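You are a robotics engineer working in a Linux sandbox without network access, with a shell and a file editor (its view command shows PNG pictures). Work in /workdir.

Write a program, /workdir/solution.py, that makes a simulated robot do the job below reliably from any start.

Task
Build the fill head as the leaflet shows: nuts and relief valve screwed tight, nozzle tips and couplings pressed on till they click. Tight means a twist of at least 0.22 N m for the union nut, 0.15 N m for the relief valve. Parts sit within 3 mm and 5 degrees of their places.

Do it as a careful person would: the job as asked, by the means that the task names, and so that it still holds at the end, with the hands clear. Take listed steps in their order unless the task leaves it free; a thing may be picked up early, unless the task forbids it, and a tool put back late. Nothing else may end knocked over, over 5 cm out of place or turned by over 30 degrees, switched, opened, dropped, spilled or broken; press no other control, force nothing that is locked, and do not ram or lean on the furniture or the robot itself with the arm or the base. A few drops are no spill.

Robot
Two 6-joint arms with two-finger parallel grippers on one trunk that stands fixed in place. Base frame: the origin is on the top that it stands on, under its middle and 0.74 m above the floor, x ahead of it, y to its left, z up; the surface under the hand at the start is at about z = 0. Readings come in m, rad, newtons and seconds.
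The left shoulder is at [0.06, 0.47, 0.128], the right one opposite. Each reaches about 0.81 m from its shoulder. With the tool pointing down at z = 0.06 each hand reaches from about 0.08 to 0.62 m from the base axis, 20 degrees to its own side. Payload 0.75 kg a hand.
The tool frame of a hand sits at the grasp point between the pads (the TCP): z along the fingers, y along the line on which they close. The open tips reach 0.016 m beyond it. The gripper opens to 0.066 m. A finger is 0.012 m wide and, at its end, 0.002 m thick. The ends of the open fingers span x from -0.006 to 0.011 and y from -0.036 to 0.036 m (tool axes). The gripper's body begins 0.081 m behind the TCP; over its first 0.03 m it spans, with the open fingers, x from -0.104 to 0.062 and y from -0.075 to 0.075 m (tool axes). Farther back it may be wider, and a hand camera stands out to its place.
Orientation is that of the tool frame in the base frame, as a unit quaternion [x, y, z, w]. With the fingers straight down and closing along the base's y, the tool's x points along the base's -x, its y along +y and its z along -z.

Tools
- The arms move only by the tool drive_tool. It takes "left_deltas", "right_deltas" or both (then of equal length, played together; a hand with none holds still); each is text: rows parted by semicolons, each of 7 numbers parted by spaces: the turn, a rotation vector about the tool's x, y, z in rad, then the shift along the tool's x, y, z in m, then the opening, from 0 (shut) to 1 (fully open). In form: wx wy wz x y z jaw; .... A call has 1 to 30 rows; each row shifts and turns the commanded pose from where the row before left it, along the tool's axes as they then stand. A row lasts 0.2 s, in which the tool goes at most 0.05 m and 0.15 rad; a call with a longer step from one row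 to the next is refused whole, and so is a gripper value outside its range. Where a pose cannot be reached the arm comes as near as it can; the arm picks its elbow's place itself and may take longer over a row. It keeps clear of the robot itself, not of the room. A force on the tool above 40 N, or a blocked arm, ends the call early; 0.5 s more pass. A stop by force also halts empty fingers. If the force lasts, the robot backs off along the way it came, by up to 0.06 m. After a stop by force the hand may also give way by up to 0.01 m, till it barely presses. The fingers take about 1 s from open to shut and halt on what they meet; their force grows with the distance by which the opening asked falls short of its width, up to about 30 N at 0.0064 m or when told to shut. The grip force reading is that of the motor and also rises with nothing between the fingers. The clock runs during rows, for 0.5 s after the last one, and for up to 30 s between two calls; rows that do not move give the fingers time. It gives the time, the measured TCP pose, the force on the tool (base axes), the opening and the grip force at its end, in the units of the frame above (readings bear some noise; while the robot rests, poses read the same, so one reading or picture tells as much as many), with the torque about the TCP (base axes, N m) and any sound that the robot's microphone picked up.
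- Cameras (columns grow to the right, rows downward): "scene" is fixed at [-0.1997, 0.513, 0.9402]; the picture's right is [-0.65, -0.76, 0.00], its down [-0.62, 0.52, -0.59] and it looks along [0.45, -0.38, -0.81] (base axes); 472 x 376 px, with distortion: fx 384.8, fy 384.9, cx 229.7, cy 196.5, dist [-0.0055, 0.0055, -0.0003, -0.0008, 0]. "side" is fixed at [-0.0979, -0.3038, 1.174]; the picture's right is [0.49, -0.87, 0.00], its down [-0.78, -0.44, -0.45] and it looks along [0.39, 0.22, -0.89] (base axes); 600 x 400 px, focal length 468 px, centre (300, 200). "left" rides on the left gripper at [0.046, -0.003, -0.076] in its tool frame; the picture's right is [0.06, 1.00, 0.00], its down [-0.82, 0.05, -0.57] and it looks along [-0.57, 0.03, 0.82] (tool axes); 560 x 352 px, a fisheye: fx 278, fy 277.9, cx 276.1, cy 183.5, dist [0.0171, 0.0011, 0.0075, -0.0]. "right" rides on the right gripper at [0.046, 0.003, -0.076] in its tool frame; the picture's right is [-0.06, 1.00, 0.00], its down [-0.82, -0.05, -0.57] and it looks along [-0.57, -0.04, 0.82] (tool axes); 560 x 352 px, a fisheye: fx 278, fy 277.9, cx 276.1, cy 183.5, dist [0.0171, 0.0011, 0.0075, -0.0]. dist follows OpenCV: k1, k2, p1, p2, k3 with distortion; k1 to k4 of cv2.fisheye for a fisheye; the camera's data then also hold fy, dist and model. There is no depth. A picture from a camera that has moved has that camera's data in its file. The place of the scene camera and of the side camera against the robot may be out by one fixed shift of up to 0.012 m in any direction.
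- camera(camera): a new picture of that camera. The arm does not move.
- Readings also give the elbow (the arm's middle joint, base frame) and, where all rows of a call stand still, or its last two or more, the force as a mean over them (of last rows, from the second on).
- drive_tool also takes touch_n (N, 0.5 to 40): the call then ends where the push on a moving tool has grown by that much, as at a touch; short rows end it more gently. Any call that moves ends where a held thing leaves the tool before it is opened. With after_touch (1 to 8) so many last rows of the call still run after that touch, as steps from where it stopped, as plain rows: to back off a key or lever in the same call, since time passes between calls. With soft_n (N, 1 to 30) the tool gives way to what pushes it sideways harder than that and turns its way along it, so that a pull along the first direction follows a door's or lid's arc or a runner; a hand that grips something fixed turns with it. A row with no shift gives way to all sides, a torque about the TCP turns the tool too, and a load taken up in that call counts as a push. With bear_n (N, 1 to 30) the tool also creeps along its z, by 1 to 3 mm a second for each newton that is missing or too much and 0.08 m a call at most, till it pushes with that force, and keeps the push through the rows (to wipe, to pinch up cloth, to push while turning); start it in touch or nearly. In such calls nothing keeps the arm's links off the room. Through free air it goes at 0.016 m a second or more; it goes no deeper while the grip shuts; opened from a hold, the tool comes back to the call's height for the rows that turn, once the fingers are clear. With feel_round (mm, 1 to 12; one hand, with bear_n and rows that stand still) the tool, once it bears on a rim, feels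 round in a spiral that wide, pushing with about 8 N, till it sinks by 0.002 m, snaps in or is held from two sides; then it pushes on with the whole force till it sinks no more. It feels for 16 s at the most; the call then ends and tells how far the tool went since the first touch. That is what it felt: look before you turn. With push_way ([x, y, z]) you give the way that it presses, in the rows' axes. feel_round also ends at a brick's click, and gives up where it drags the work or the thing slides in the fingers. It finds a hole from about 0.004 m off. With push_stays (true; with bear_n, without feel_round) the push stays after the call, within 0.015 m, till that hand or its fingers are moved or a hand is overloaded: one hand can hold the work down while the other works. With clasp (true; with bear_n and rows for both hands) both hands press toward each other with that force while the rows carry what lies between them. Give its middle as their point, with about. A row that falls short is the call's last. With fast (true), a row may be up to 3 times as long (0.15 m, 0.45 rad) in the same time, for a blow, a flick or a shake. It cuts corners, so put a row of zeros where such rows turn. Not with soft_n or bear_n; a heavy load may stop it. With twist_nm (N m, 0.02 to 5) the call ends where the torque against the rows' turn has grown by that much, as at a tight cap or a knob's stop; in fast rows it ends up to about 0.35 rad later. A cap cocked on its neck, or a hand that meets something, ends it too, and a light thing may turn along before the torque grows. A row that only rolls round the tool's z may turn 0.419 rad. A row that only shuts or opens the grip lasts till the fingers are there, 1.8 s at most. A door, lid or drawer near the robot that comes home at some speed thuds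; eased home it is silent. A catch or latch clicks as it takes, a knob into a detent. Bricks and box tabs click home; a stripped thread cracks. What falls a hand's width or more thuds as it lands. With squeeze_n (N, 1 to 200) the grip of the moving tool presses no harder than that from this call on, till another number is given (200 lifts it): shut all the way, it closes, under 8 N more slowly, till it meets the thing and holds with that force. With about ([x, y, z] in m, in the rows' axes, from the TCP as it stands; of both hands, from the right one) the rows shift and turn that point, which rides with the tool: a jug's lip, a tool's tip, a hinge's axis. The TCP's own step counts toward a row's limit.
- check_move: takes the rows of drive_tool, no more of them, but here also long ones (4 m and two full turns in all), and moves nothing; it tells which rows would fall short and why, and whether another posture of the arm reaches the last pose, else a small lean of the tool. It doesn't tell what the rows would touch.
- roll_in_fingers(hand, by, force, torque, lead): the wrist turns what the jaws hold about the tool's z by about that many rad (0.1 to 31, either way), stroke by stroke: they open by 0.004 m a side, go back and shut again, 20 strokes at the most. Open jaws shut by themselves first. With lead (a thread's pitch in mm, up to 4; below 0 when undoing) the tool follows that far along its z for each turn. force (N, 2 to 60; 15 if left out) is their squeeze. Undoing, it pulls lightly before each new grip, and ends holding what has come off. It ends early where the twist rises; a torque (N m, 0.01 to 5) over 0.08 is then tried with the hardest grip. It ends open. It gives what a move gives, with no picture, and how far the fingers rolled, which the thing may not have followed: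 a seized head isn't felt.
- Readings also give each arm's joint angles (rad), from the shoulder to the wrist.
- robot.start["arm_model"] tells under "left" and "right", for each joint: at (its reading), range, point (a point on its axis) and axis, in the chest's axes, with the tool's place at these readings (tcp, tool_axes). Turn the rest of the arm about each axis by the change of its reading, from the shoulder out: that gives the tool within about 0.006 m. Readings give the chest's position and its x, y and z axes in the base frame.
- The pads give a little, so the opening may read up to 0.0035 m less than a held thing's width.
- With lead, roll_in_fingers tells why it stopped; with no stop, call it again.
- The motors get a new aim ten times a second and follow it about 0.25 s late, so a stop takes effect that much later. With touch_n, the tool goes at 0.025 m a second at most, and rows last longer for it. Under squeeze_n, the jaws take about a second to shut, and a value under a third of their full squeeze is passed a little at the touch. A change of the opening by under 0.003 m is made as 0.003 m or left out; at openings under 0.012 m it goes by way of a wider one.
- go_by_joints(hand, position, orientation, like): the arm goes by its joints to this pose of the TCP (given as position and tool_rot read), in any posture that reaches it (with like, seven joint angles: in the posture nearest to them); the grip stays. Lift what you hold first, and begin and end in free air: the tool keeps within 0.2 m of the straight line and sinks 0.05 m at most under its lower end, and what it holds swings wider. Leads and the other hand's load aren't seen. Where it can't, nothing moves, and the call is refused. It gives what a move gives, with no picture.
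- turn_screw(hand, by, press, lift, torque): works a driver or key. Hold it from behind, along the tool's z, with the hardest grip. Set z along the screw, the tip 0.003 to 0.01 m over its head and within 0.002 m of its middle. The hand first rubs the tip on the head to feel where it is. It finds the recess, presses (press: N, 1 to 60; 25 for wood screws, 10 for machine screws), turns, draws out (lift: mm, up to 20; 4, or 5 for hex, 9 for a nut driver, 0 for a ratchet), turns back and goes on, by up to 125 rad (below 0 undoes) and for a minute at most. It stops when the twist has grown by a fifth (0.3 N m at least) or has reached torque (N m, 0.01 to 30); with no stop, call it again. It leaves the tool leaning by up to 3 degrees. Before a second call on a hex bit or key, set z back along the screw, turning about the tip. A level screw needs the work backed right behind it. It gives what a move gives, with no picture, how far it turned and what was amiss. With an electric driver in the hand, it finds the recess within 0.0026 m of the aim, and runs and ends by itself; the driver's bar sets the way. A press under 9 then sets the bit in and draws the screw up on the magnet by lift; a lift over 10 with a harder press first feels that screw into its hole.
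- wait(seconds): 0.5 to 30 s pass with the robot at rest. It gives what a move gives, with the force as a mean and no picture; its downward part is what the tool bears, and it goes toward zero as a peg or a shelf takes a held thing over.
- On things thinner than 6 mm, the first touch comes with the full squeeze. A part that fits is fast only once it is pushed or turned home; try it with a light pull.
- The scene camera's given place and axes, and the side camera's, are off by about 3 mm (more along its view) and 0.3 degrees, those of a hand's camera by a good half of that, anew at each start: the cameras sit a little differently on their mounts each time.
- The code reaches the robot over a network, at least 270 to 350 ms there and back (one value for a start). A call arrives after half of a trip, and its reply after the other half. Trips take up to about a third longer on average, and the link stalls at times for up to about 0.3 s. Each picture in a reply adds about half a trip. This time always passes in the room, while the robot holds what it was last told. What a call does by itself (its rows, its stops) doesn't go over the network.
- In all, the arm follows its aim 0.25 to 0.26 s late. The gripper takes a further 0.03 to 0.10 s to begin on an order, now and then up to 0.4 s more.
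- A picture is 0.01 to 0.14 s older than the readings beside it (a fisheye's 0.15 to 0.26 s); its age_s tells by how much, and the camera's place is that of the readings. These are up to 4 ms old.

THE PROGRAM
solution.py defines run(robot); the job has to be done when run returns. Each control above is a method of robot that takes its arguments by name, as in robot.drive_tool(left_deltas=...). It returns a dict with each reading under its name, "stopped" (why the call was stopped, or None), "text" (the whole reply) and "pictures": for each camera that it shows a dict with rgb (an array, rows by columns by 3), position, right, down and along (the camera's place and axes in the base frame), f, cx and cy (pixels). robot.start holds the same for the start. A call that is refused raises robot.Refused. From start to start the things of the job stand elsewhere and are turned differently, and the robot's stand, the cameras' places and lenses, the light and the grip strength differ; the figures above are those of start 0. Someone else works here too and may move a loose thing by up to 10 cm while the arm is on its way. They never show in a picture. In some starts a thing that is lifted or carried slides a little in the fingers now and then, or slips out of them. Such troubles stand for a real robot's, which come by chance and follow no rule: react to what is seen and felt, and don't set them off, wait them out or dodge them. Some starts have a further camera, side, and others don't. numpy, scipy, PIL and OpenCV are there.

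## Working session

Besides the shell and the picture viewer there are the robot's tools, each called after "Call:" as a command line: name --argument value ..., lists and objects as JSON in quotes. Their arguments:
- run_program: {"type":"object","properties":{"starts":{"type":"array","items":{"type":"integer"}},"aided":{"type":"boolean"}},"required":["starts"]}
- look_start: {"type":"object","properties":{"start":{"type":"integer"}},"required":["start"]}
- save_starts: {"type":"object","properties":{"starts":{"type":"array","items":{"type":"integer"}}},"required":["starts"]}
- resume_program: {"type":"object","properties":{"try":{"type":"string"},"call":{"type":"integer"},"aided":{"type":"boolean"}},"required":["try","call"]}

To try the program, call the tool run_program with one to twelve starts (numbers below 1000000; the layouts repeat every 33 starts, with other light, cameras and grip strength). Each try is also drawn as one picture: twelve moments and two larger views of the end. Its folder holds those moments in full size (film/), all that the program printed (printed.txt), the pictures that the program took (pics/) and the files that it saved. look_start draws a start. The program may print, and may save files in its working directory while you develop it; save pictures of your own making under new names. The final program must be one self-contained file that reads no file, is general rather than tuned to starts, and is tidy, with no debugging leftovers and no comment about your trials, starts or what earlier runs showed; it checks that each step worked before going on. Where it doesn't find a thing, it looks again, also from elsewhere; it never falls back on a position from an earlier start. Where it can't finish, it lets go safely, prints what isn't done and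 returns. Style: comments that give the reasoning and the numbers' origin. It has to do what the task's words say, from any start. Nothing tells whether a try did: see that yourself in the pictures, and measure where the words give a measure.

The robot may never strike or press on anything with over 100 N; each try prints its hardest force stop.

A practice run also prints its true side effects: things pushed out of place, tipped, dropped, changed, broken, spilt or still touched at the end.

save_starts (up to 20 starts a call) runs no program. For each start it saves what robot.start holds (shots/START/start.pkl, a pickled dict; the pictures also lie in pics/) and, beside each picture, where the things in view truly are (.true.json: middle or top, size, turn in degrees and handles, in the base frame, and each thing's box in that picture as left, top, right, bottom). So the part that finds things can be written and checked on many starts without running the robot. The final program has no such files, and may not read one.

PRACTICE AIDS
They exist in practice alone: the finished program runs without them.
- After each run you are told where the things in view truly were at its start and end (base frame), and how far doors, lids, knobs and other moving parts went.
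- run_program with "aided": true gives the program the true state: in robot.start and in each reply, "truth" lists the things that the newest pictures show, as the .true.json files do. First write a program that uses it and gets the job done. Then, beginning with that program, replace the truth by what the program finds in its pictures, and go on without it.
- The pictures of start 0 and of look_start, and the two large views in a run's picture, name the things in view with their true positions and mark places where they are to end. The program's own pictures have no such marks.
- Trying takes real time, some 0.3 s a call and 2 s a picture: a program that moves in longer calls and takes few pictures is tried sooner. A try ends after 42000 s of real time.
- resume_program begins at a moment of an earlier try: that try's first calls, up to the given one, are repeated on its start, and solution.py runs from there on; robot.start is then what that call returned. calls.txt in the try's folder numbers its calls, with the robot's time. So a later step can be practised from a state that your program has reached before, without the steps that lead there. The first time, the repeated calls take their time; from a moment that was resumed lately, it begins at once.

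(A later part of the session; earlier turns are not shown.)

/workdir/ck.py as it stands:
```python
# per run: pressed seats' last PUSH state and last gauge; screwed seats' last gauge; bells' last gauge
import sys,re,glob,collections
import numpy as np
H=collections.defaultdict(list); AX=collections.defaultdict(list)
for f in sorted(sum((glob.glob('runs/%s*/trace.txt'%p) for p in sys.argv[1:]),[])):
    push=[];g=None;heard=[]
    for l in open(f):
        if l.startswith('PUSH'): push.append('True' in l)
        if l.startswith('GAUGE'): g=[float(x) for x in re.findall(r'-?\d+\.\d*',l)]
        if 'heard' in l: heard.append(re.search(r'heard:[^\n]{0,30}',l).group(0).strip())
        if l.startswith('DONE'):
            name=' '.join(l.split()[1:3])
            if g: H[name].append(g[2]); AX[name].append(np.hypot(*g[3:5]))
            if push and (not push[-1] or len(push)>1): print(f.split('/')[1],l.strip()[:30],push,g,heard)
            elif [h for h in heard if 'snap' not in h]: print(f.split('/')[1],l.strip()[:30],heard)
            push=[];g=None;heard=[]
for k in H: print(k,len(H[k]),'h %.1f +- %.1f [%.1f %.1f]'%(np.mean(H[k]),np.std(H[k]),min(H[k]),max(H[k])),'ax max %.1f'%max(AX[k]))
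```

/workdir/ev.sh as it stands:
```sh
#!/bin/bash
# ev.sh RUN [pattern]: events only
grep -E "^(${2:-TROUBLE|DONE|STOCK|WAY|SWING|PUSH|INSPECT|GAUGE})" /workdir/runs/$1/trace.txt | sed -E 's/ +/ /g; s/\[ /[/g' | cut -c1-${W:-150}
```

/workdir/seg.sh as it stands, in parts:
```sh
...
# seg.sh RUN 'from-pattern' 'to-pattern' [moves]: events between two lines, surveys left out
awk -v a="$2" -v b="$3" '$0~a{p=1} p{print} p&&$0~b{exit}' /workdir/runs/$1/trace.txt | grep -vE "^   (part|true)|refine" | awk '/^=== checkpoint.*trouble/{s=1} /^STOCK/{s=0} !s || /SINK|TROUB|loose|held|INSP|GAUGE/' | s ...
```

Call:
run_program --starts '[79,80,81,83,85,86,87,121]'

```text
start 79: the program ran to its end; ended at 3420 s after 1719 calls; force stops 0; side effects: none; picture: runs/059_start79/film.png
truly, at the start (base frame, m): fill tube middle [0.434, 0.26, 0.066], turned -95.0 degrees; can bell middle [0.256, -0.325, 0.015], turned -16.0 degrees; fill tube middle [0.431, 0.216, 0.066], turned -95.0 degrees; can bell middle [0.438, -0.133, 0.015], turned 46.0 degrees; fill tube middle [0.427, 0.171, 0.066], turned -95.0 degrees; can bell middle [0.275, -0.521, 0.015], turned 10.0 degrees; fill tube middle [0.423, 0.126, 0.066], turned -95.0 degrees; can bell middle [0.403, -0.27, 0.015], turned 96.0 degrees; union nut middle [0.19, -0.078, 0.009], turned 96.0 degrees; nozzle tip middle [0.212, -0.227, 0.009], turned -120.0 degrees; union nut middle [0.21, 0.423, 0.009], turned 87.0 degrees; nozzle tip middle [0.586, -0.307, 0.009], turned 55.0 degrees; union nut middle [0.264, 0.248, 0.009], turned -164.0 degrees; nozzle tip middle [0.502, -0.376, 0.009], turned 6.0 degrees; union nut middle [0.122, 0.319, 0.009], turned 115.0 degrees; nozzle tip middle [0.215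, -0.476, 0.009], turned 6.0 degrees
truly, at the end (base frame, m): fill tube middle [0.332, 0.025, 0.102], turned -126.0 degrees; can bell middle [0.331, -0.045, 0.081], turned 5.0 degrees; fill tube middle [0.332, -0.045, 0.102], turned -140.0 degrees; can bell middle [0.332, -0.115, 0.081], turned 42.0 degrees; fill tube middle [0.332, -0.115, 0.102], turned -144.0 degrees; can bell middle [0.331, 0.025, 0.081], turned 75.0 degrees; fill tube middle [0.332, -0.185, 0.102], turned -96.0 degrees; can bell middle [0.332, -0.185, 0.081], turned 115.0 degrees; union nut middle [0.332, -0.185, 0.057], turned 169.0 degrees; nozzle tip middle [0.332, -0.185, 0.16], turned 23.0 degrees; union nut middle [0.332, 0.025, 0.057], turned -67.0 degrees; nozzle tip middle [0.332, -0.045, 0.16], turned 37.0 degrees; union nut middle [0.332, -0.115, 0.057], turned 73.0 degrees; nozzle tip middle [0.332, -0.116, 0.16], turned 11.0 degrees; union nut middle [0.332, -0.045, 0.057], turned 21.0 degrees; nozzle tip middle [0.332, 0.026, 0.16], turned 45.0 degrees
union nut 2: the union nut is not where it was
The fill head is complete.

start 80: the program ran to its end; ended at 3124 s after 1474 calls; force stops 0; side effects: none; picture: runs/059_start80/film.png
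truly, at the start (base frame, m): fill tube middle [0.392, 0.392, 0.066], turned -80.0 degrees; can bell middle [0.415, 0.057, 0.015], turned -17.0 degrees; fill tube middle [0.399, 0.347, 0.066], turned -80.0 degrees; can bell middle [0.414, -0.124, 0.015], turned 166.0 degrees; fill tube middle [0.407, 0.303, 0.066], turned -80.0 degrees; can bell middle [0.178, -0.141, 0.015], turned 114.0 degrees; fill tube middle [0.414, 0.259, 0.066], turned -80.0 degrees; can bell middle [0.379, -0.343, 0.015], turned 150.0 degrees; union nut middle [0.052, 0.087, 0.009], turned -165.0 degrees; nozzle tip middle [0.258, -0.484, 0.009], turned -108.0 degrees; union nut middle [0.435, 0.136, 0.009], turned 50.0 degrees; nozzle tip middle [0.521, -0.017, 0.009], turned 66.0 degrees; union nut middle [0.298, 0.37, 0.009], turned 76.0 degrees; nozzle tip middle [0.095, -0.136, 0.009], turned -33.0 degrees; union nut middle [0.188, 0.196, 0.009], turned -89.0 degrees; nozzle tip middle [0.415, -0.204, 0.009], turned 42.0 degrees
truly, at the end (base frame, m): fill tube middle [0.332, 0.125, 0.102], turned -126.0 degrees; can bell middle [0.332, -0.015, 0.081], turned 31.0 degrees; fill tube middle [0.332, 0.055, 0.102], turned -127.0 degrees; can bell middle [0.331, -0.085, 0.081], turned -160.0 degrees; fill tube middle [0.332, -0.015, 0.102], turned -153.0 degrees; can bell middle [0.332, 0.056, 0.081], turned 137.0 degrees; fill tube middle [0.332, -0.085, 0.102], turned -157.0 degrees; can bell middle [0.332, 0.125, 0.081], turned -136.0 degrees; union nut middle [0.332, 0.055, 0.057], turned -158.0 degrees; nozzle tip middle [0.332, 0.125, 0.16], turned -1.0 degrees; union nut middle [0.332, -0.085, 0.057], turned 162.0 degrees; nozzle tip middle [0.332, -0.015, 0.16], turned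 -51.0 degrees; union nut middle [0.332, 0.125, 0.057], turned -169.0 degrees; nozzle tip middle [0.333, 0.055, 0.16], turned 11.0 degrees; union nut middle [0.332, -0.015, 0.057], turned -158.0 degrees; nozzle tip middle [0.332, -0.085, 0.16], turned -96.0 degrees
union nut 2: the union nut has slipped out of the fingers
The fill head is complete.

start 81: the program ran to its end; ended at 2693 s after 1289 calls; force stops 0; side effects: none; picture: runs/059_start81/film.png
truly, at the start (base frame, m): fill tube middle [0.453, 0.249, 0.066], turned -95.0 degrees; can bell middle [0.097, -0.305, 0.015], turned -171.0 degrees; fill tube middle [0.449, 0.204, 0.066], turned -95.0 degrees; can bell middle [0.426, -0.204, 0.015], turned -105.0 degrees; fill tube middle [0.445, 0.159, 0.066], turned -95.0 degrees; can bell middle [0.413, -0.072, 0.015], turned -177.0 degrees; fill tube middle [0.441, 0.114, 0.066], turned -95.0 degrees; can bell middle [0.63, -0.306, 0.015], turned -13.0 degrees; union nut middle [0.048, 0.129, 0.009], turned 163.0 degrees; nozzle tip middle [0.142, -0.174, 0.009], turned 163.0 degrees; union nut middle [0.482, 0.015, 0.009], turned -79.0 degrees; nozzle tip middle [0.302, -0.298, 0.009], turned -137.0 degrees; union nut middle [0.058, 0.282, 0.009], turned 50.0 degrees; nozzle tip middle [0.326, -0.509, 0.009], turned 100.0 degrees; union nut middle [0.318, 0.403, 0.009], turned 4.0 degrees; nozzle tip middle [0.346, -0.341, 0.009], turned -176.0 degrees
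truly, at the end (base frame, m): fill tube middle [0.332, 0.025, 0.102], turned -176.0 degrees; can bell middle [0.332, -0.045, 0.081], turned 170.0 degrees; fill tube middle [0.332, -0.045, 0.102], turned -148.0 degrees; can bell middle [0.332, -0.185, 0.081], turned -90.0 degrees; fill tube middle [0.332, -0.115, 0.102], turned -167.0 degrees; can bell middle [0.333, -0.115, 0.081], turned -146.0 degrees; fill tube middle [0.332, -0.185, 0.102], turned -122.0 degrees; can bell middle [0.332, 0.026, 0.081], turned 27.0 degrees; union nut middle [0.332, -0.115, 0.057], turned 9.0 degrees; nozzle tip middle [0.332, -0.116, 0.16], turned 54.0 degrees; union nut middle [0.332, -0.185, 0.057], turned -74.0 degrees; nozzle tip middle [0.332, -0.045, 0.16], turned 78.0 degrees; union nut middle [0.332, -0.045, 0.057], turned -49.0 degrees; nozzle tip middle [0.332, 0.025, 0.16], turned 56.0 degrees; union nut middle [0.332, 0.025, 0.057], turned 26.0 degrees; nozzle tip middle [0.332, -0.186, 0.16], turned -39.0 degrees
nozzle tip 4: the nozzle tip is not where it was
The fill head is complete.

start 83: the program ran to its end; ended at 3200 s after 1656 calls; force stops 1, the hardest at 40 N; side effects: none; picture: runs/059_start83/film.png
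truly, at the start (base frame, m): fill tube middle [0.313, 0.329, 0.066], turned -75.0 degrees; can bell middle [0.377, -0.105, 0.015], turned 83.0 degrees; fill tube middle [0.324, 0.285, 0.066], turned -75.0 degrees; can bell middle [0.097, -0.279, 0.015], turned -125.0 degrees; fill tube middle [0.335, 0.242, 0.066], turned -75.0 degrees; can bell middle [0.336, -0.296, 0.015], turned 47.0 degrees; fill tube middle [0.347, 0.198, 0.066], turned -75.0 degrees; can bell middle [0.429, -0.306, 0.015], turned 98.0 degrees; union nut middle [0.234, 0.209, 0.009], turned 163.0 degrees; nozzle tip middle [0.396, -0.43, 0.009], turned -125.0 degrees; union nut middle [0.156, -0.01, 0.009], turned -26.0 degrees; nozzle tip middle [0.219, -0.232, 0.009], turned -166.0 degrees; union nut middle [0.249, 0.43, 0.009], turned 123.0 degrees; nozzle tip middle [0.307, -0.452, 0.009], turned 120.0 degrees; union nut middle [0.12, 0.286, 0.009], turned 130.0 degrees; nozzle tip middle [0.441, -0.168, 0.009], turned -4.0 degrees
truly, at the end (base frame, m): fill tube middle [0.282, 0.075, 0.102], turned -99.0 degrees; can bell middle [0.282, -0.135, 0.081], turned 104.0 degrees; fill tube middle [0.282, 0.005, 0.102], turned -88.0 degrees; can bell middle [0.282, 0.005, 0.081], turned -138.0 degrees; fill tube middle [0.282, -0.065, 0.102], turned -165.0 degrees; can bell middle [0.283, -0.064, 0.081], turned 75.0 degrees; fill tube middle [0.282, -0.135, 0.102], turned -158.0 degrees; can bell middle [0.283, 0.075, 0.081], turned 22.0 degrees; union nut middle [0.282, -0.065, 0.057], turned -7.0 degrees; nozzle tip middle [0.282, 0.005, 0.16], turned 104.0 degrees; union nut middle [0.282, -0.135, 0.057], turned -26.0 degrees; nozzle tip middle [0.282, -0.065, 0.16], turned 79.0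 degrees; union nut middle [0.282, 0.075, 0.057], turned -169.0 degrees; nozzle tip middle [0.282, 0.075, 0.16], turned -111.0 degrees; union nut middle [0.282, 0.005, 0.057], turned -40.0 degrees; nozzle tip middle [0.282, -0.135, 0.16], turned 46.0 degrees
can bell 3: the can bell is not where it was
The fill head is complete.

start 85: the program ran to its end; ended at 3064 s after 1455 calls; force stops 0; side effects: none; picture: runs/059_start85/film.png
truly, at the start (base frame, m): fill tube middle [0.427, 0.231, 0.066], turned -71.0 degrees; can bell middle [0.559, -0.38, 0.015], turned 109.0 degrees; fill tube middle [0.441, 0.189, 0.066], turned -71.0 degrees; can bell middle [0.358, -0.444, 0.015], turned 130.0 degrees; fill tube middle [0.456, 0.146, 0.066], turned -71.0 degrees; can bell middle [0.203, -0.172, 0.015], turned 33.0 degrees; fill tube middle [0.47, 0.103, 0.066], turned -71.0 degrees; can bell middle [0.227, -0.418, 0.015], turned -138.0 degrees; union nut middle [0.163, -0.085, 0.009], turned 49.0 degrees; nozzle tip middle [0.27, -0.511, 0.009], turned 1.0 degrees; union nut middle [0.247, 0.226, 0.009], turned -93.0 degrees; nozzle tip middle [0.386, -0.536, 0.009], turned 110.0 degrees; union nut middle [0.121, 0.359, 0.009], turned -110.0 degrees; nozzle tip middle [0.404, -0.192, 0.009], turned -45.0 degrees; union nut middle [0.312, 0.352, 0.009], turned -145.0 degrees; nozzle tip middle [0.227, -0.521, 0.009], turned 171.0 degrees
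truly, at the end (base frame, m): fill tube middle [0.332, 0.025, 0.102], turned -94.0 degrees; can bell middle [0.332, 0.025, 0.081], turned 169.0 degrees; fill tube middle [0.332, -0.045, 0.102], turned -140.0 degrees; can bell middle [0.332, -0.045, 0.081], turned -179.0 degrees; fill tube middle [0.332, -0.115, 0.102], turned -151.0 degrees; can bell middle [0.331, -0.186, 0.081], turned -52.0 degrees; fill tube middle [0.332, -0.185, 0.102], turned -158.0 degrees; can bell middle [0.332, -0.115, 0.081], turned -117.0 degrees; union nut middle [0.332, -0.185, 0.057], turned 154.0 degrees; nozzle tip middle [0.332, -0.115, 0.16], turned 157.0 degrees; union nut middle [0.332, -0.115, 0.057], turned -5.0 degrees; nozzle tip middle [0.332, 0.025, 0.16], turned 98.0 degrees; union nut middle [0.332, 0.025, 0.057], turned -13.0 degrees; nozzle tip middle [0.332, -0.185, 0.16], turned 49.0 degrees; union nut middle [0.332, -0.045, 0.057], turned 42.0 degrees; nozzle tip middle [0.332, -0.045, 0.16], turned 67.0 degrees
relief valve: the relief valve is not where it was
The fill head is complete.

start 86: the program ran to its end; ended at 3647 s after 1667 calls; force stops 0; side effects: none; picture: runs/059_start86/film.png
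truly, at the start (base frame, m): fill tube middle [0.475, 0.309, 0.066], turned -103.0 degrees; can bell middle [0.438, -0.129, 0.015], turned -48.0 degrees; fill tube middle [0.465, 0.265, 0.066], turned -103.0 degrees; can bell middle [0.36, -0.322, 0.015], turned -32.0 degrees; fill tube middle [0.455, 0.221, 0.066], turned -103.0 degrees; can bell middle [0.187, -0.124, 0.015], turned 74.0 degrees; fill tube middle [0.445, 0.177, 0.066], turned -103.0 degrees; can bell middle [0.161, -0.226, 0.015], turned 53.0 degrees; union nut middle [0.209, 0.008, 0.009], turned -41.0 degrees; nozzle tip middle [0.253, -0.331, 0.009], turned 55.0 degrees; union nut middle [0.126, 0.05, 0.009], turned -15.0 degrees; nozzle tip middle [0.179, -0.365, 0.009], turned -22.0 degrees; union nut middle [0.152, 0.288, 0.009], turned -116.0 degrees; nozzle tip middle [0.281, -0.395, 0.009], turned -56.0 degrees; union nut middle [0.362, 0.154, 0.009], turned 149.0 degrees; nozzle tip middle [0.505, -0.551, 0.009], turned 74.0 degrees
truly, at the end (base frame, m): fill tube middle [0.332, 0.025, 0.102], turned -147.0 degrees; can bell middle [0.332, -0.185, 0.081], turned -52.0 degrees; fill tube middle [0.332, -0.045, 0.102], turned -140.0 degrees; can bell middle [0.332, 0.025, 0.081], turned -2.0 degrees; fill tube middle [0.332, -0.115, 0.102], turned -151.0 degrees; can bell middle [0.332, -0.115, 0.081], turned 68.0 degrees; fill tube middle [0.332, -0.185, 0.102], turned -152.0 degrees; can bell middle [0.332, -0.046, 0.081], turned 45.0 degrees; union nut middle [0.332, -0.185, 0.057], turned -59.0 degrees; nozzle tip middle [0.332, -0.115, 0.16], turned -11.0 degrees; union nut middle [0.332, -0.115, 0.057], turned -120.0 degrees; nozzle tip middle [0.332, -0.046, 0.16], turned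 3.0 degrees; union nut middle [0.332, -0.045, 0.057], turned 127.0 degrees; nozzle tip middle [0.332, -0.185, 0.16], turned 48.0 degrees; union nut middle [0.332, 0.025, 0.057], turned -145.0 degrees; nozzle tip middle [0.332, 0.026, 0.16], turned 120.0 degrees
relief valve: the relief valve has slipped out of the fingers
relief valve: the relief valve is not where it was
relief valve: the relief valve is not where it was
relief valve: the relief valve isn't seen on its seat
union nut 2: the union nut has slipped out of the fingers
The fill head is complete.

start 87: the program ran to its end; ended at 2924 s after 1502 calls; force stops 1, the hardest at 40 N; side effects: none; picture: runs/059_start87/film.png
truly, at the start (base frame, m): fill tube middle [0.292, 0.319, 0.066], turned -50.0 degrees; can bell middle [0.219, -0.462, 0.015], turned -125.0 degrees; fill tube middle [0.321, 0.284, 0.066], turned -50.0 degrees; can bell middle [0.175, -0.129, 0.015], turned 63.0 degrees; fill tube middle [0.35, 0.25, 0.066], turned -50.0 degrees; can bell middle [0.436, -0.426, 0.015], turned 133.0 degrees; fill tube middle [0.379, 0.215, 0.066], turned -50.0 degrees; can bell middle [0.466, -0.026, 0.015], turned 61.0 degrees; union nut middle [0.202, -0.028, 0.009], turned 67.0 degrees; nozzle tip middle [0.16, -0.369, 0.009], turned -57.0 degrees; union nut middle [0.201, 0.059, 0.009], turned 176.0 degrees; nozzle tip middle [0.288, -0.313, 0.009], turned -73.0 degrees; union nut middle [0.182, 0.361, 0.009], turned -175.0 degrees; nozzle tip middle [0.341, -0.477, 0.009], turned 124.0 degrees; union nut middle [0.479, 0.374, 0.009], turned -101.0 degrees; nozzle tip middle [0.603, -0.526, 0.009], turned -130.0 degrees
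truly, at the end (base frame, m): fill tube middle [0.332, 0.025, 0.102], turned -74.0 degrees; can bell middle [0.331, 0.025, 0.081], turned 159.0 degrees; fill tube middle [0.332, -0.045, 0.102], turned 62.0 degrees; can bell middle [0.332, -0.186, 0.081], turned 30.0 degrees; fill tube middle [0.332, -0.115, 0.102], turned 44.0 degrees; can bell middle [0.331, -0.045, 0.081], turned -170.0 degrees; fill tube middle [0.332, -0.185, 0.102], turned 9.0 degrees; can bell middle [0.331, -0.115, 0.081], turned 71.0 degrees; union nut middle [0.332, -0.185, 0.057], turned 163.0 degrees; nozzle tip middle [0.332, 0.024, 0.16], turned -83.0 degrees; union nut middle [0.332, -0.115, 0.057], turned 93.0 degrees; nozzle tip middle [0.332, -0.185, 0.16], turned 41.0 degrees; union nut middle [0.332, -0.045, 0.057], turned 69.0 degrees; nozzle tip middle [0.332, -0.115, 0.16], turned -6.0 degrees; union nut middle [0.332, 0.025, 0.057], turned -15.0 degrees; nozzle tip middle [0.331, -0.045, 0.16], turned 55.0 degrees
nozzle tip 3: the nozzle tip is not where it was
The fill head is complete.

start 121: the program ran to its end; ended at 2780 s after 1352 calls; force stops 0; side effects: none; picture: runs/059_start121/film.png
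truly, at the start (base frame, m): fill tube middle [0.326, 0.395, 0.066], turned -92.0 degrees; can bell middle [0.54, -0.4, 0.015], turned 113.0 degrees; fill tube middle [0.324, 0.35, 0.066], turned -92.0 degrees; can bell middle [0.42, -0.362, 0.015], turned 9.0 degrees; fill tube middle [0.322, 0.305, 0.066], turned -92.0 degrees; can bell middle [0.441, 0.116, 0.015], turned 166.0 degrees; fill tube middle [0.32, 0.26, 0.066], turned -92.0 degrees; can bell middle [0.115, -0.321, 0.015], turned 36.0 degrees; union nut middle [0.463, 0.219, 0.009], turned 151.0 degrees; nozzle tip middle [0.331, -0.278, 0.009], turned 100.0 degrees; union nut middle [0.202, 0.061, 0.009], turned 136.0 degrees; nozzle tip middle [0.433, -0.101, 0.009], turned -14.0 degrees; union nut middle [0.422, 0.378, 0.009], turned -104.0 degrees; nozzle tip middle [0.377, -0.226, 0.009], turned -36.0 degrees; union nut middle [0.268, 0.469, 0.009], turned -1.0 degrees; nozzle tip middle [0.317, -0.44, 0.009], turned 151.0 degrees
truly, at the end (base frame, m): fill tube middle [0.332, 0.125, 0.102], turned -126.0 degrees; can bell middle [0.331, 0.126, 0.081], turned -157.0 degrees; fill tube middle [0.332, 0.055, 0.102], turned -127.0 degrees; can bell middle [0.332, -0.015, 0.081], turned 45.0 degrees; fill tube middle [0.332, -0.015, 0.102], turned -149.0 degrees; can bell middle [0.332, -0.086, 0.081], turned -146.0 degrees; fill tube middle [0.332, -0.085, 0.102], turned -160.0 degrees; can bell middle [0.332, 0.055, 0.081], turned -105.0 degrees; union nut middle [0.332, -0.015, 0.057], turned 148.0 degrees; nozzle tip middle [0.332, 0.055, 0.16], turned -64.0 degrees; union nut middle [0.332, -0.085, 0.057], turned 112.0 degrees; nozzle tip middle [0.332, -0.015, 0.16], turned -142.0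 degrees; union nut middle [0.332, 0.055, 0.057], turned 132.0 degrees; nozzle tip middle [0.332, -0.085, 0.16], turned 73.0 degrees; union nut middle [0.332, 0.125, 0.057], turned 178.0 degrees; nozzle tip middle [0.332, 0.125, 0.16], turned -32.0 degrees
The fill head is complete.
```

```bash
cd /workdir; rm -rf runs/059*/pics; sed -i 's/ stops so far: [0-9]*, the hardest at [0-9]* N//' runs/059*/trace.txt; python ck.py 059; grep -c STRAIGHTEN runs/059*/trace.txt | tr '\n' ' '; ./ev.sh 059_start86 'TROUBLE|DONE rel|INSPECT|GAUGE rel|WAY rel|STOCK' | head -30
```

```text
059_start121 DONE black coupling on BEER 13 [True, True] [-0.1, 0.3, 0.1, 0.4, -0.8] ['heard: snap']
059_start79 DONE nozzle tip 4 1385 2747s c [False, True] [0.0, 0.3, -0.9, 0.5, 0.8] ['heard: snap']
059_start80 DONE nozzle tip 3 1169 2578s c [True, True] [-0.2, -0.1, 0.8, 0.8, 0.3] ['heard: snap']
059_start80 DONE black coupling on BEER 14 [True, True] [-0.1, 0.2, 0.4, -0.1, -1.0] ['heard: snap']
059_start83 DONE grey coupling on GAS 1574 [False, True] [-0.2, -0.4, 0.3, 0.1, 0.0] ['heard: snap']
059_start86 DONE union nut 2 1122 2554s cp ['heard: thud stopped in row 9 (left h']
059_start86 DONE black coupling on BEER 16 [True, True] [0.0, 0.2, 0.8, 0.6, 0.4] ['heard: snap']
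059_start87 DONE grey coupling on GAS 1412 [False, True] [-0.1, -0.2, 0.2, 0.1, 0.1] ['heard: snap']
059_start87 DONE black coupling on BEER 15 [True, True] [0.2, 0.6, 0.5, 0.6, -0.6] ['heard: snap']
relief valve 8 h -0.1 +- 0.3 [-0.6 0.3] ax max 1.3
fill tube 32 h -0.3 +- 0.4 [-2.0 0.3] ax max 0.9
union nut 32 h -0.1 +- 0.3 [-0.7 0.5] ax max 0.7
can bell 32 h 0.6 +- 0.4 [-0.2 1.2] ax max 0.7
nozzle tip 32 h -0.0 +- 0.5 [-1.0 0.8] ax max 2.1
grey coupling 8 h 0.3 +- 0.2 [0.0 0.7] ax max 1.0
black coupling 8 h 0.4 +- 0.5 [-0.6 1.3] ax max 1.0
runs/059_start121/trace.txt:0 runs/059_start79/trace.txt:0 runs/059_start80/trace.txt:1 runs/059_start81/trace.txt:0 runs/059_start83/trace.txt:0 runs/059_start85/trace.txt:0 runs/059_start86/trace.txt:0 runs/059_start87/trace.txt:0 STOCK 105 252s cpu 26 mem 267 views 14..48 missing [] rack 1 leaflet 2
WAY relief valve [584. -348. 12.] r-62(1.5+1.7)
TROUBLE the relief valve has slipped out of the fingers < check_load send follow glide take
STOCK 188 461s cpu 37 mem 275 views 50..85 missing [] rack 1 leaflet 2
WAY relief valve [568. -358. 13.] r-90(0.2+0.3) > r52(1.7+1.4)
TROUBLE the relief valve is not where it was < sight_loose take bring step assemble
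STOCK 266 646s cpu 50 mem 275 views 87..122 missing [] rack 1 leaflet 2
WAY relief valve [568. -360. 13.] r-52(1.7+1.5)
TROUBLE the relief valve is not where it was < sight_loose take bring step assemble
STOCK 344 832s cpu 61 mem 275 views 124..159 missing [] rack 1 leaflet 2
WAY relief valve [567. -359. 13.] r37(2.1+1.1)
TROUBLE the relief valve isn't seen on its seat < gauge fit bring step assemble
TROUBLE the relief valve isn't seen on its seat < gauge inspect recover assemble run
INSPECT False
STOCK 456 1080s cpu 74 mem 276 views 167..202 missing [] rack 1 leaflet 2
WAY relief valve [390. -94. 12.] r90(2.2+0.4) > r52(1.7+1.4)
WAY relief valve [139. -38. 13.] r52(1.8+1.4)
GAUGE relief valve [-0.6 0.2 4.2] ax [-0.1 0. ]
GAUGE relief valve [0.1 0.4 4.7] ax [-0.1 -0.2]
GAUGE relief valve [0.1 0.8 3.3] ax [-0.4 -0.6]
GAUGE relief valve [-0.2 0.7 1.8] ax [0. -0.6]
GAUGE relief valve [0.2 0.7 0.6] ax [-0.6 -0.5]
GAUGE relief valve [0.3 0.8 0.3] ax [-0.6 -0.6]
DONE relief valve 527 1274s cpu 78 mem 276
TROUBLE the union nut has slipped out of the fingers < check_load send follow travel go_to
STOCK 910 2174s cpu 113 mem 279 views 273..308 missing [] rack 1 leaflet 2
INSPECT True
```

```bash
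cd /workdir; grep -n "part relief" runs/059_start86/trace.txt | cut -c1-100; awk '/^WAY relief/{p=1} /^STOCK/{p=0} /^=== checkpoint/{p=0} p' runs/059_start86/trace.txt | grep -v sight_manifold | sed -E 's/ +/ /g; s/\[ /[/g; s/ Mz [-0-9.]+//' | cut -c1-115 | awk '/fit_of/{n++; if(n>3) next} !/fit_of/{n=0} {print}' | head -70
```

```text
541:   part relief valve [ 584. -348.   12.] tilt 90 shade 1.10
813:   part relief valve [ 568. -358.   13.] tilt 90 shade 0.72
1088:   part relief valve [ 568. -360.   13.] tilt 90 shade 0.60
1363:   part relief valve [ 567. -359.   13.] tilt 90 shade 0.62
1703:   part relief valve [390. -94.  12.] tilt 90 shade 1.07
WAY relief valve [584. -348. 12.] r-62(1.5+1.7)
 106 279s r [579 -355 60] off [0.6 0.3 1. ] w36.1 g0 F [-9 0 2] 
 v49 fit_of n83 sh0.93 q0.81 d [-2. 2.7 -0.8] ax [1.2 -0.9 0.3]
 108 281s r [577 -353 23] off [-0. 0.7 -0.4] w36.1 g0 F [2 0 4] 
 109 283s r [578 -353 19] off [0.1 0.4 -0.5] w36.1 g0 F [2 0 3] 
 110 284s r [577 -354 18] off [-0.1 -0.2 -1.1] w24.6 g31 F [2 0 5] 
TROUBLE the relief valve has slipped out of the fingers < check_load send follow glide take
 111 287s r [577 -355 57] off [0. 0. 0.] w0.0 g24 F [4 0 1] stopped in row 9 (right hand): the held thing left the 
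WAY relief valve [568. -358. 13.] r-90(0.2+0.3) > r52(1.7+1.4)
 189 474s r [573 -350 63] off [1. 3. -0.1] w36.1 g0 F [-12 -3 -1] 
 v86 fit_of n31 sh0.36 q0.29 d [-7.9 -4.4 -1.8] ax [6.6 -5.6 -0.6]
 v86 fit_of n21 sh0.24 q0.19 d [1. -0.7 1.2] ax [-0. 0.4 0.1]
 v86 fit_of n32 sh0.36 q0.28 d [-4.2 -8.1 -2.6] ax [-6.3 8.9 -0.6]
TROUBLE the relief valve is not where it was < sight_loose take bring step assemble
WAY relief valve [568. -360. 13.] r-52(1.7+1.5)
 267 660s r [565 -371 58] off [0.7 -0.7 -0.9] w36.1 g0 F [-10 0 2] 
 v123 fit_of n30 sh0.34 q0.29 d [-2.8 2.8 -1. ] ax [0.4 -0.1 0.1]
 v123 fit_of n25 sh0.31 q0.22 d [-7. 3.2 -1.6] ax [-0.9 -10. -0.3]
 v123 fit_of n27 sh0.31 q0.23 d [-6.5 -4.8 -0.4] ax [-2.7 4.3 0.2]
TROUBLE the relief valve is not where it was < sight_loose take bring step assemble
WAY relief valve [567. -359. 13.] r37(2.1+1.1)
 345 844s r [566 -368 61] off [0.4 -0.3 -0.4] w36.1 g0 F [-10 0 2] 
 v160 fit_of n27 sh0.46 q0.41 d [-4. 5.1 -2.6] ax [5.4 -0.2 0.2]
 v160 fit_of n23 sh0.27 q0.20 d [-6.5 -0.8 -2.2] ax [-0.1 3.3 -0.1]
 v160 fit_of n17 sh0.26 q0.22 d [-4.6 -4.7 -1.5] ax [-2.9 4.6 -0.7]
 347 849s r [565 -363 25] off [-0.7 -0.6 -0.6] w36.1 g0 F [-10 1 2] 
 348 850s r [566 -363 26] off [0.2 -0.1 0.5] w36.1 g0 F [1 0 3] 
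 349 852s r [566 -362 20] off [-0.4 0.1 -1.1] w36.1 g0 F [-1 0 3] 
 350 854s r [566 -361 20] off [-0.1 1.1 -1.2] w26.2 g31 F [0 0 3] 
 351 856s r [567 -362 59] off [1.4 0.2 -2.8] w26.2 g31 F [1 1 -5] 
 v161 held n18 q0.22/0.21 
 353 863s r [285 -76 99] off [-0.2 2.8 0.9] w26.2 g31 F [3 2 3] 
 354 864s r [284 -78 89] off [-1.6 1.2 0.3] w26.2 g31 F [1 2 3] 
 v162 held n17 q0.24/0.23 
 356 866s r [287 -82 87] off [1.6 -3.1 -1.5] w26.2 g31 F [3 2 2] 
 357 868s r [287 -80 88] off [1.3 -1.2 0.1] w26.2 g31 F [0 -2 2] 
 358 870s r [288 -78 89] off [2.5 1.2 0.8] w26.2 g32 F [2 2 3] 
 359 872s r [285 -80 86] off [0.1 -0.8 -1.8] w26.2 g31 F [4 3 3] 
 360 873s r [285 -80 88] off [-0.6 -0.8 0.2] w26.2 g30 F [2 2 3] 
 361 875s r [286 -80 89] off [0.4 -0.9 0.8] w26.2 g31 F [3 1 3] 
 v163 held n15 q0.23/0.23 
 363 877s r [284 -78 90] off [-0.9 0.7 1.3] w26.2 g30 F [2 1 2] 
 364 879s r [284 -78 88] off [-1.7 1.1 0.1] w26.2 g31 F [1 2 2] 
 365 881s r [283 -79 87] off [-1.9 0.2 -0.9] w26.2 g31 F [-1 -1 1] 
 366 882s r [286 -77 90] off [0.3 1.7 1.4] w26.2 g31 F [2 2 3] 
 367 884s r [287 -80 89] off [1.8 -0.4 0.5] w26.2 g31 F [2 1 3] 
 368 886s r [284 -81 87] off [-1.3 -1.4 -1.1] w26.2 g31 F [3 2 3] 
 369 888s r [286 -78 88] off [0.5 1.1 -0. ] w26.2 g31 F [2 2 3] 
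 370 889s r [287 -79 88] off [1.7 0.1 -0.7] w26.2 g31 F [0 0 2] 
 371 891s r [286 -78 89] off [1.1 1.5 0.5] w26.2 g31 F [3 2 3] 
 372 892s r [285 -79 81] off [-0.7 -0.2 -0. ] w26.2 g31 F [2 3 3] 
 373 894s r [285 -80 75] off [-0.8 -0.6 1.1] w26.2 g31 F [6 4 8] 
SINK relief valve -1.7 of 0.0 F8
 374 896s r [284 -81 72] off [-1.4 -1.5 -1.4] w36.1 g0 F [2 2 3] 
 v164 gauge n7 sh0.12 q0.12 d [0.4 0.5 0.7] ax [0.4 0.6 -0. ]
TROUBLE the relief valve isn't seen on its seat < gauge fit bring step assemble
WAY relief valve [390. -94. 12.] r90(2.2+0.4) > r52(1.7+1.4)
 457 1093s r [392 -97 61] off [0.6 -2.6 -1.1] w36.1 g0 F [-8 -9 0] 
 v203 fit_of n75 sh0.85 q0.63 d [0.3 0.1 0.5] ax [-0. 0.3 -0. ]
 459 1096s r [390 -93 28] off [-1.3 1.3 1.6] w36.1 g0 F [2 2 3] 
 460 1098s r [392 -94 27] off [0.1 -0. 1. ] w36.1 g0 F [2 1 4] 
 461 1099s r [391 -94 21] off [-0.4 -0.3 -0.9] w36.1 g0 F [3 1 2] 
 462 1100s r [391 -95 21] off [-0.7 -0.5 -1.6] w24.8 g31 F [-1 -2 5] 
 463 1103s r [392 -94 60] off [-0.1 0.5 -2. ] w24.8 g31 F [0 -1 -7] 
 v204 held n76 q0.78/0.78 pad [0.4 -0. -1. ] lean -0.3 
 466 1113s r [137 -39 59] off [-2.3 1. -0.9] w24.6 g32 F [-2 -10 -1] 
 v205 held n72 q0.74/0.77 
 468 1115s r [138 -41 28] off [-1.3 -0.4 4. ] w24.6 g31 F [0 2 3] 
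 469 1117s r [138 -41 22] off [-0.7 -0.3 0.6] w24.6 g31 F [0 2 3] 
 470 1118s r [139 -40 20] off [-0.6 0.1 4.7] w24.6 g31 F [-1 2 19] 
```

```bash
cd /workdir && ls && cat build.sh && wc -l src/*.py && ls runs | tail -30 && df -h . | tail -1
```

```text
D.pkl
__pycache__
a1.py
a10.py
a11.py
a12.py
a2.py
a3.py
a4.py
a5.py
a6.py
a7.py
a8.py
a9.py
base0.py
build.sh
bv.py
ck.py
cv.py
dev.py
dv.py
e1.py
e10.py
e11.py
e12.py
e13.py
e14.py
e15.py
e16.py
e17.py
e18.py
e19.py
e2.py
e20.py
e21.py
e22.py
e23.py
e24.py
e25.py
e26.py
e3.py
e4.py
e5.py
e6.py
e7.py
e8.py
e9.py
ed.py
ev.sh
fake.py
fitshape.py
fr.py
fv.py
kin0.py
lib.py
lv.py
off.py
old_press.py
ov.py
pf.py
pics
pl.py
poses.pkl
pq.py
pr.py
pu.py
py.py
pz.py
runs
seg.sh
shots
sk.py
sl.py
solution.py
src
src_053
src_055
src_058
st.py
start0
sv.py
sw.py
sz.py
t1.py
t10.py
t11.py
t12.py
t13.py
t14.py
t2.py
t20.py
t21.py
t22.py
t23.py
t24.py
t25.py
t26.py
t27.py
t28.py
t3.py
t30.py
t31.py
t32.py
t33.py
t34.py
t35.py
t36.py
t37.py
t38.py
t39.py
t4.py
t40.py
t41.py
t42.py
t43.py
t44.py
t45.py
t46.py
t47.py
t48.py
t49.py
t5.py
t50.py
t51.py
t52.py
t53.py
t54.py
t55.py
t56.py
t57.py
t58.py
t59.py
t6.py
t60.py
t61.py
t62.py
t63.py
t64.py
t65.py
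t7.py
t8.py
t9.py
tl.py
tt.sh
un.py
util.py
v
x_base.py
x_close.py
x_dev.py
x_drop.py
x_e.py
x_h.py
x_probe.py
x_survey.py
x_tube.py
#!/bin/bash
# usage: build.sh [experiment.py]  -> solution.py (src + experiment) and lib.py (src only)
cd /workdir
python - "$@" <<'PY'
import glob,sys
t="\n\n".join(open(f).read().strip("\n")+"\n" for f in sorted(glob.glob("src/*.py")))
open("lib.py","w").write(t)
for f in sys.argv[1:]: t+="\n\n"+open(f).read()
open("solution.py","w").write(t)
PY
python -m py_compile solution.py
   109 src/10_geometry.py
   127 src/20_shapes.py
   246 src/25_things.py
   199 src/30_camera.py
   230 src/35_plan.py
   306 src/40_arm.py
    91 src/45_space.py
   248 src/50_cell.py
   154 src/55_grasps.py
    99 src/58_ways.py
   189 src/60_hands.py
   194 src/65_fitting.py
   142 src/70_job.py
  2334 total
052_start69
052_start70
053_start71
053_start72
053_start73
053_start74
053_start75
053_start76
053_start77
053_start78
054_start74
055_start102
055_start104
055_start106
055_start107
055_start109
055_start82
055_start84
055_start98
056_start74
057_start74
058_start74
059_start121
059_start79
059_start80
059_start81
059_start83
059_start85
059_start86
059_start87
/dev/vda        252G  4.5G   77G   6% /
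```

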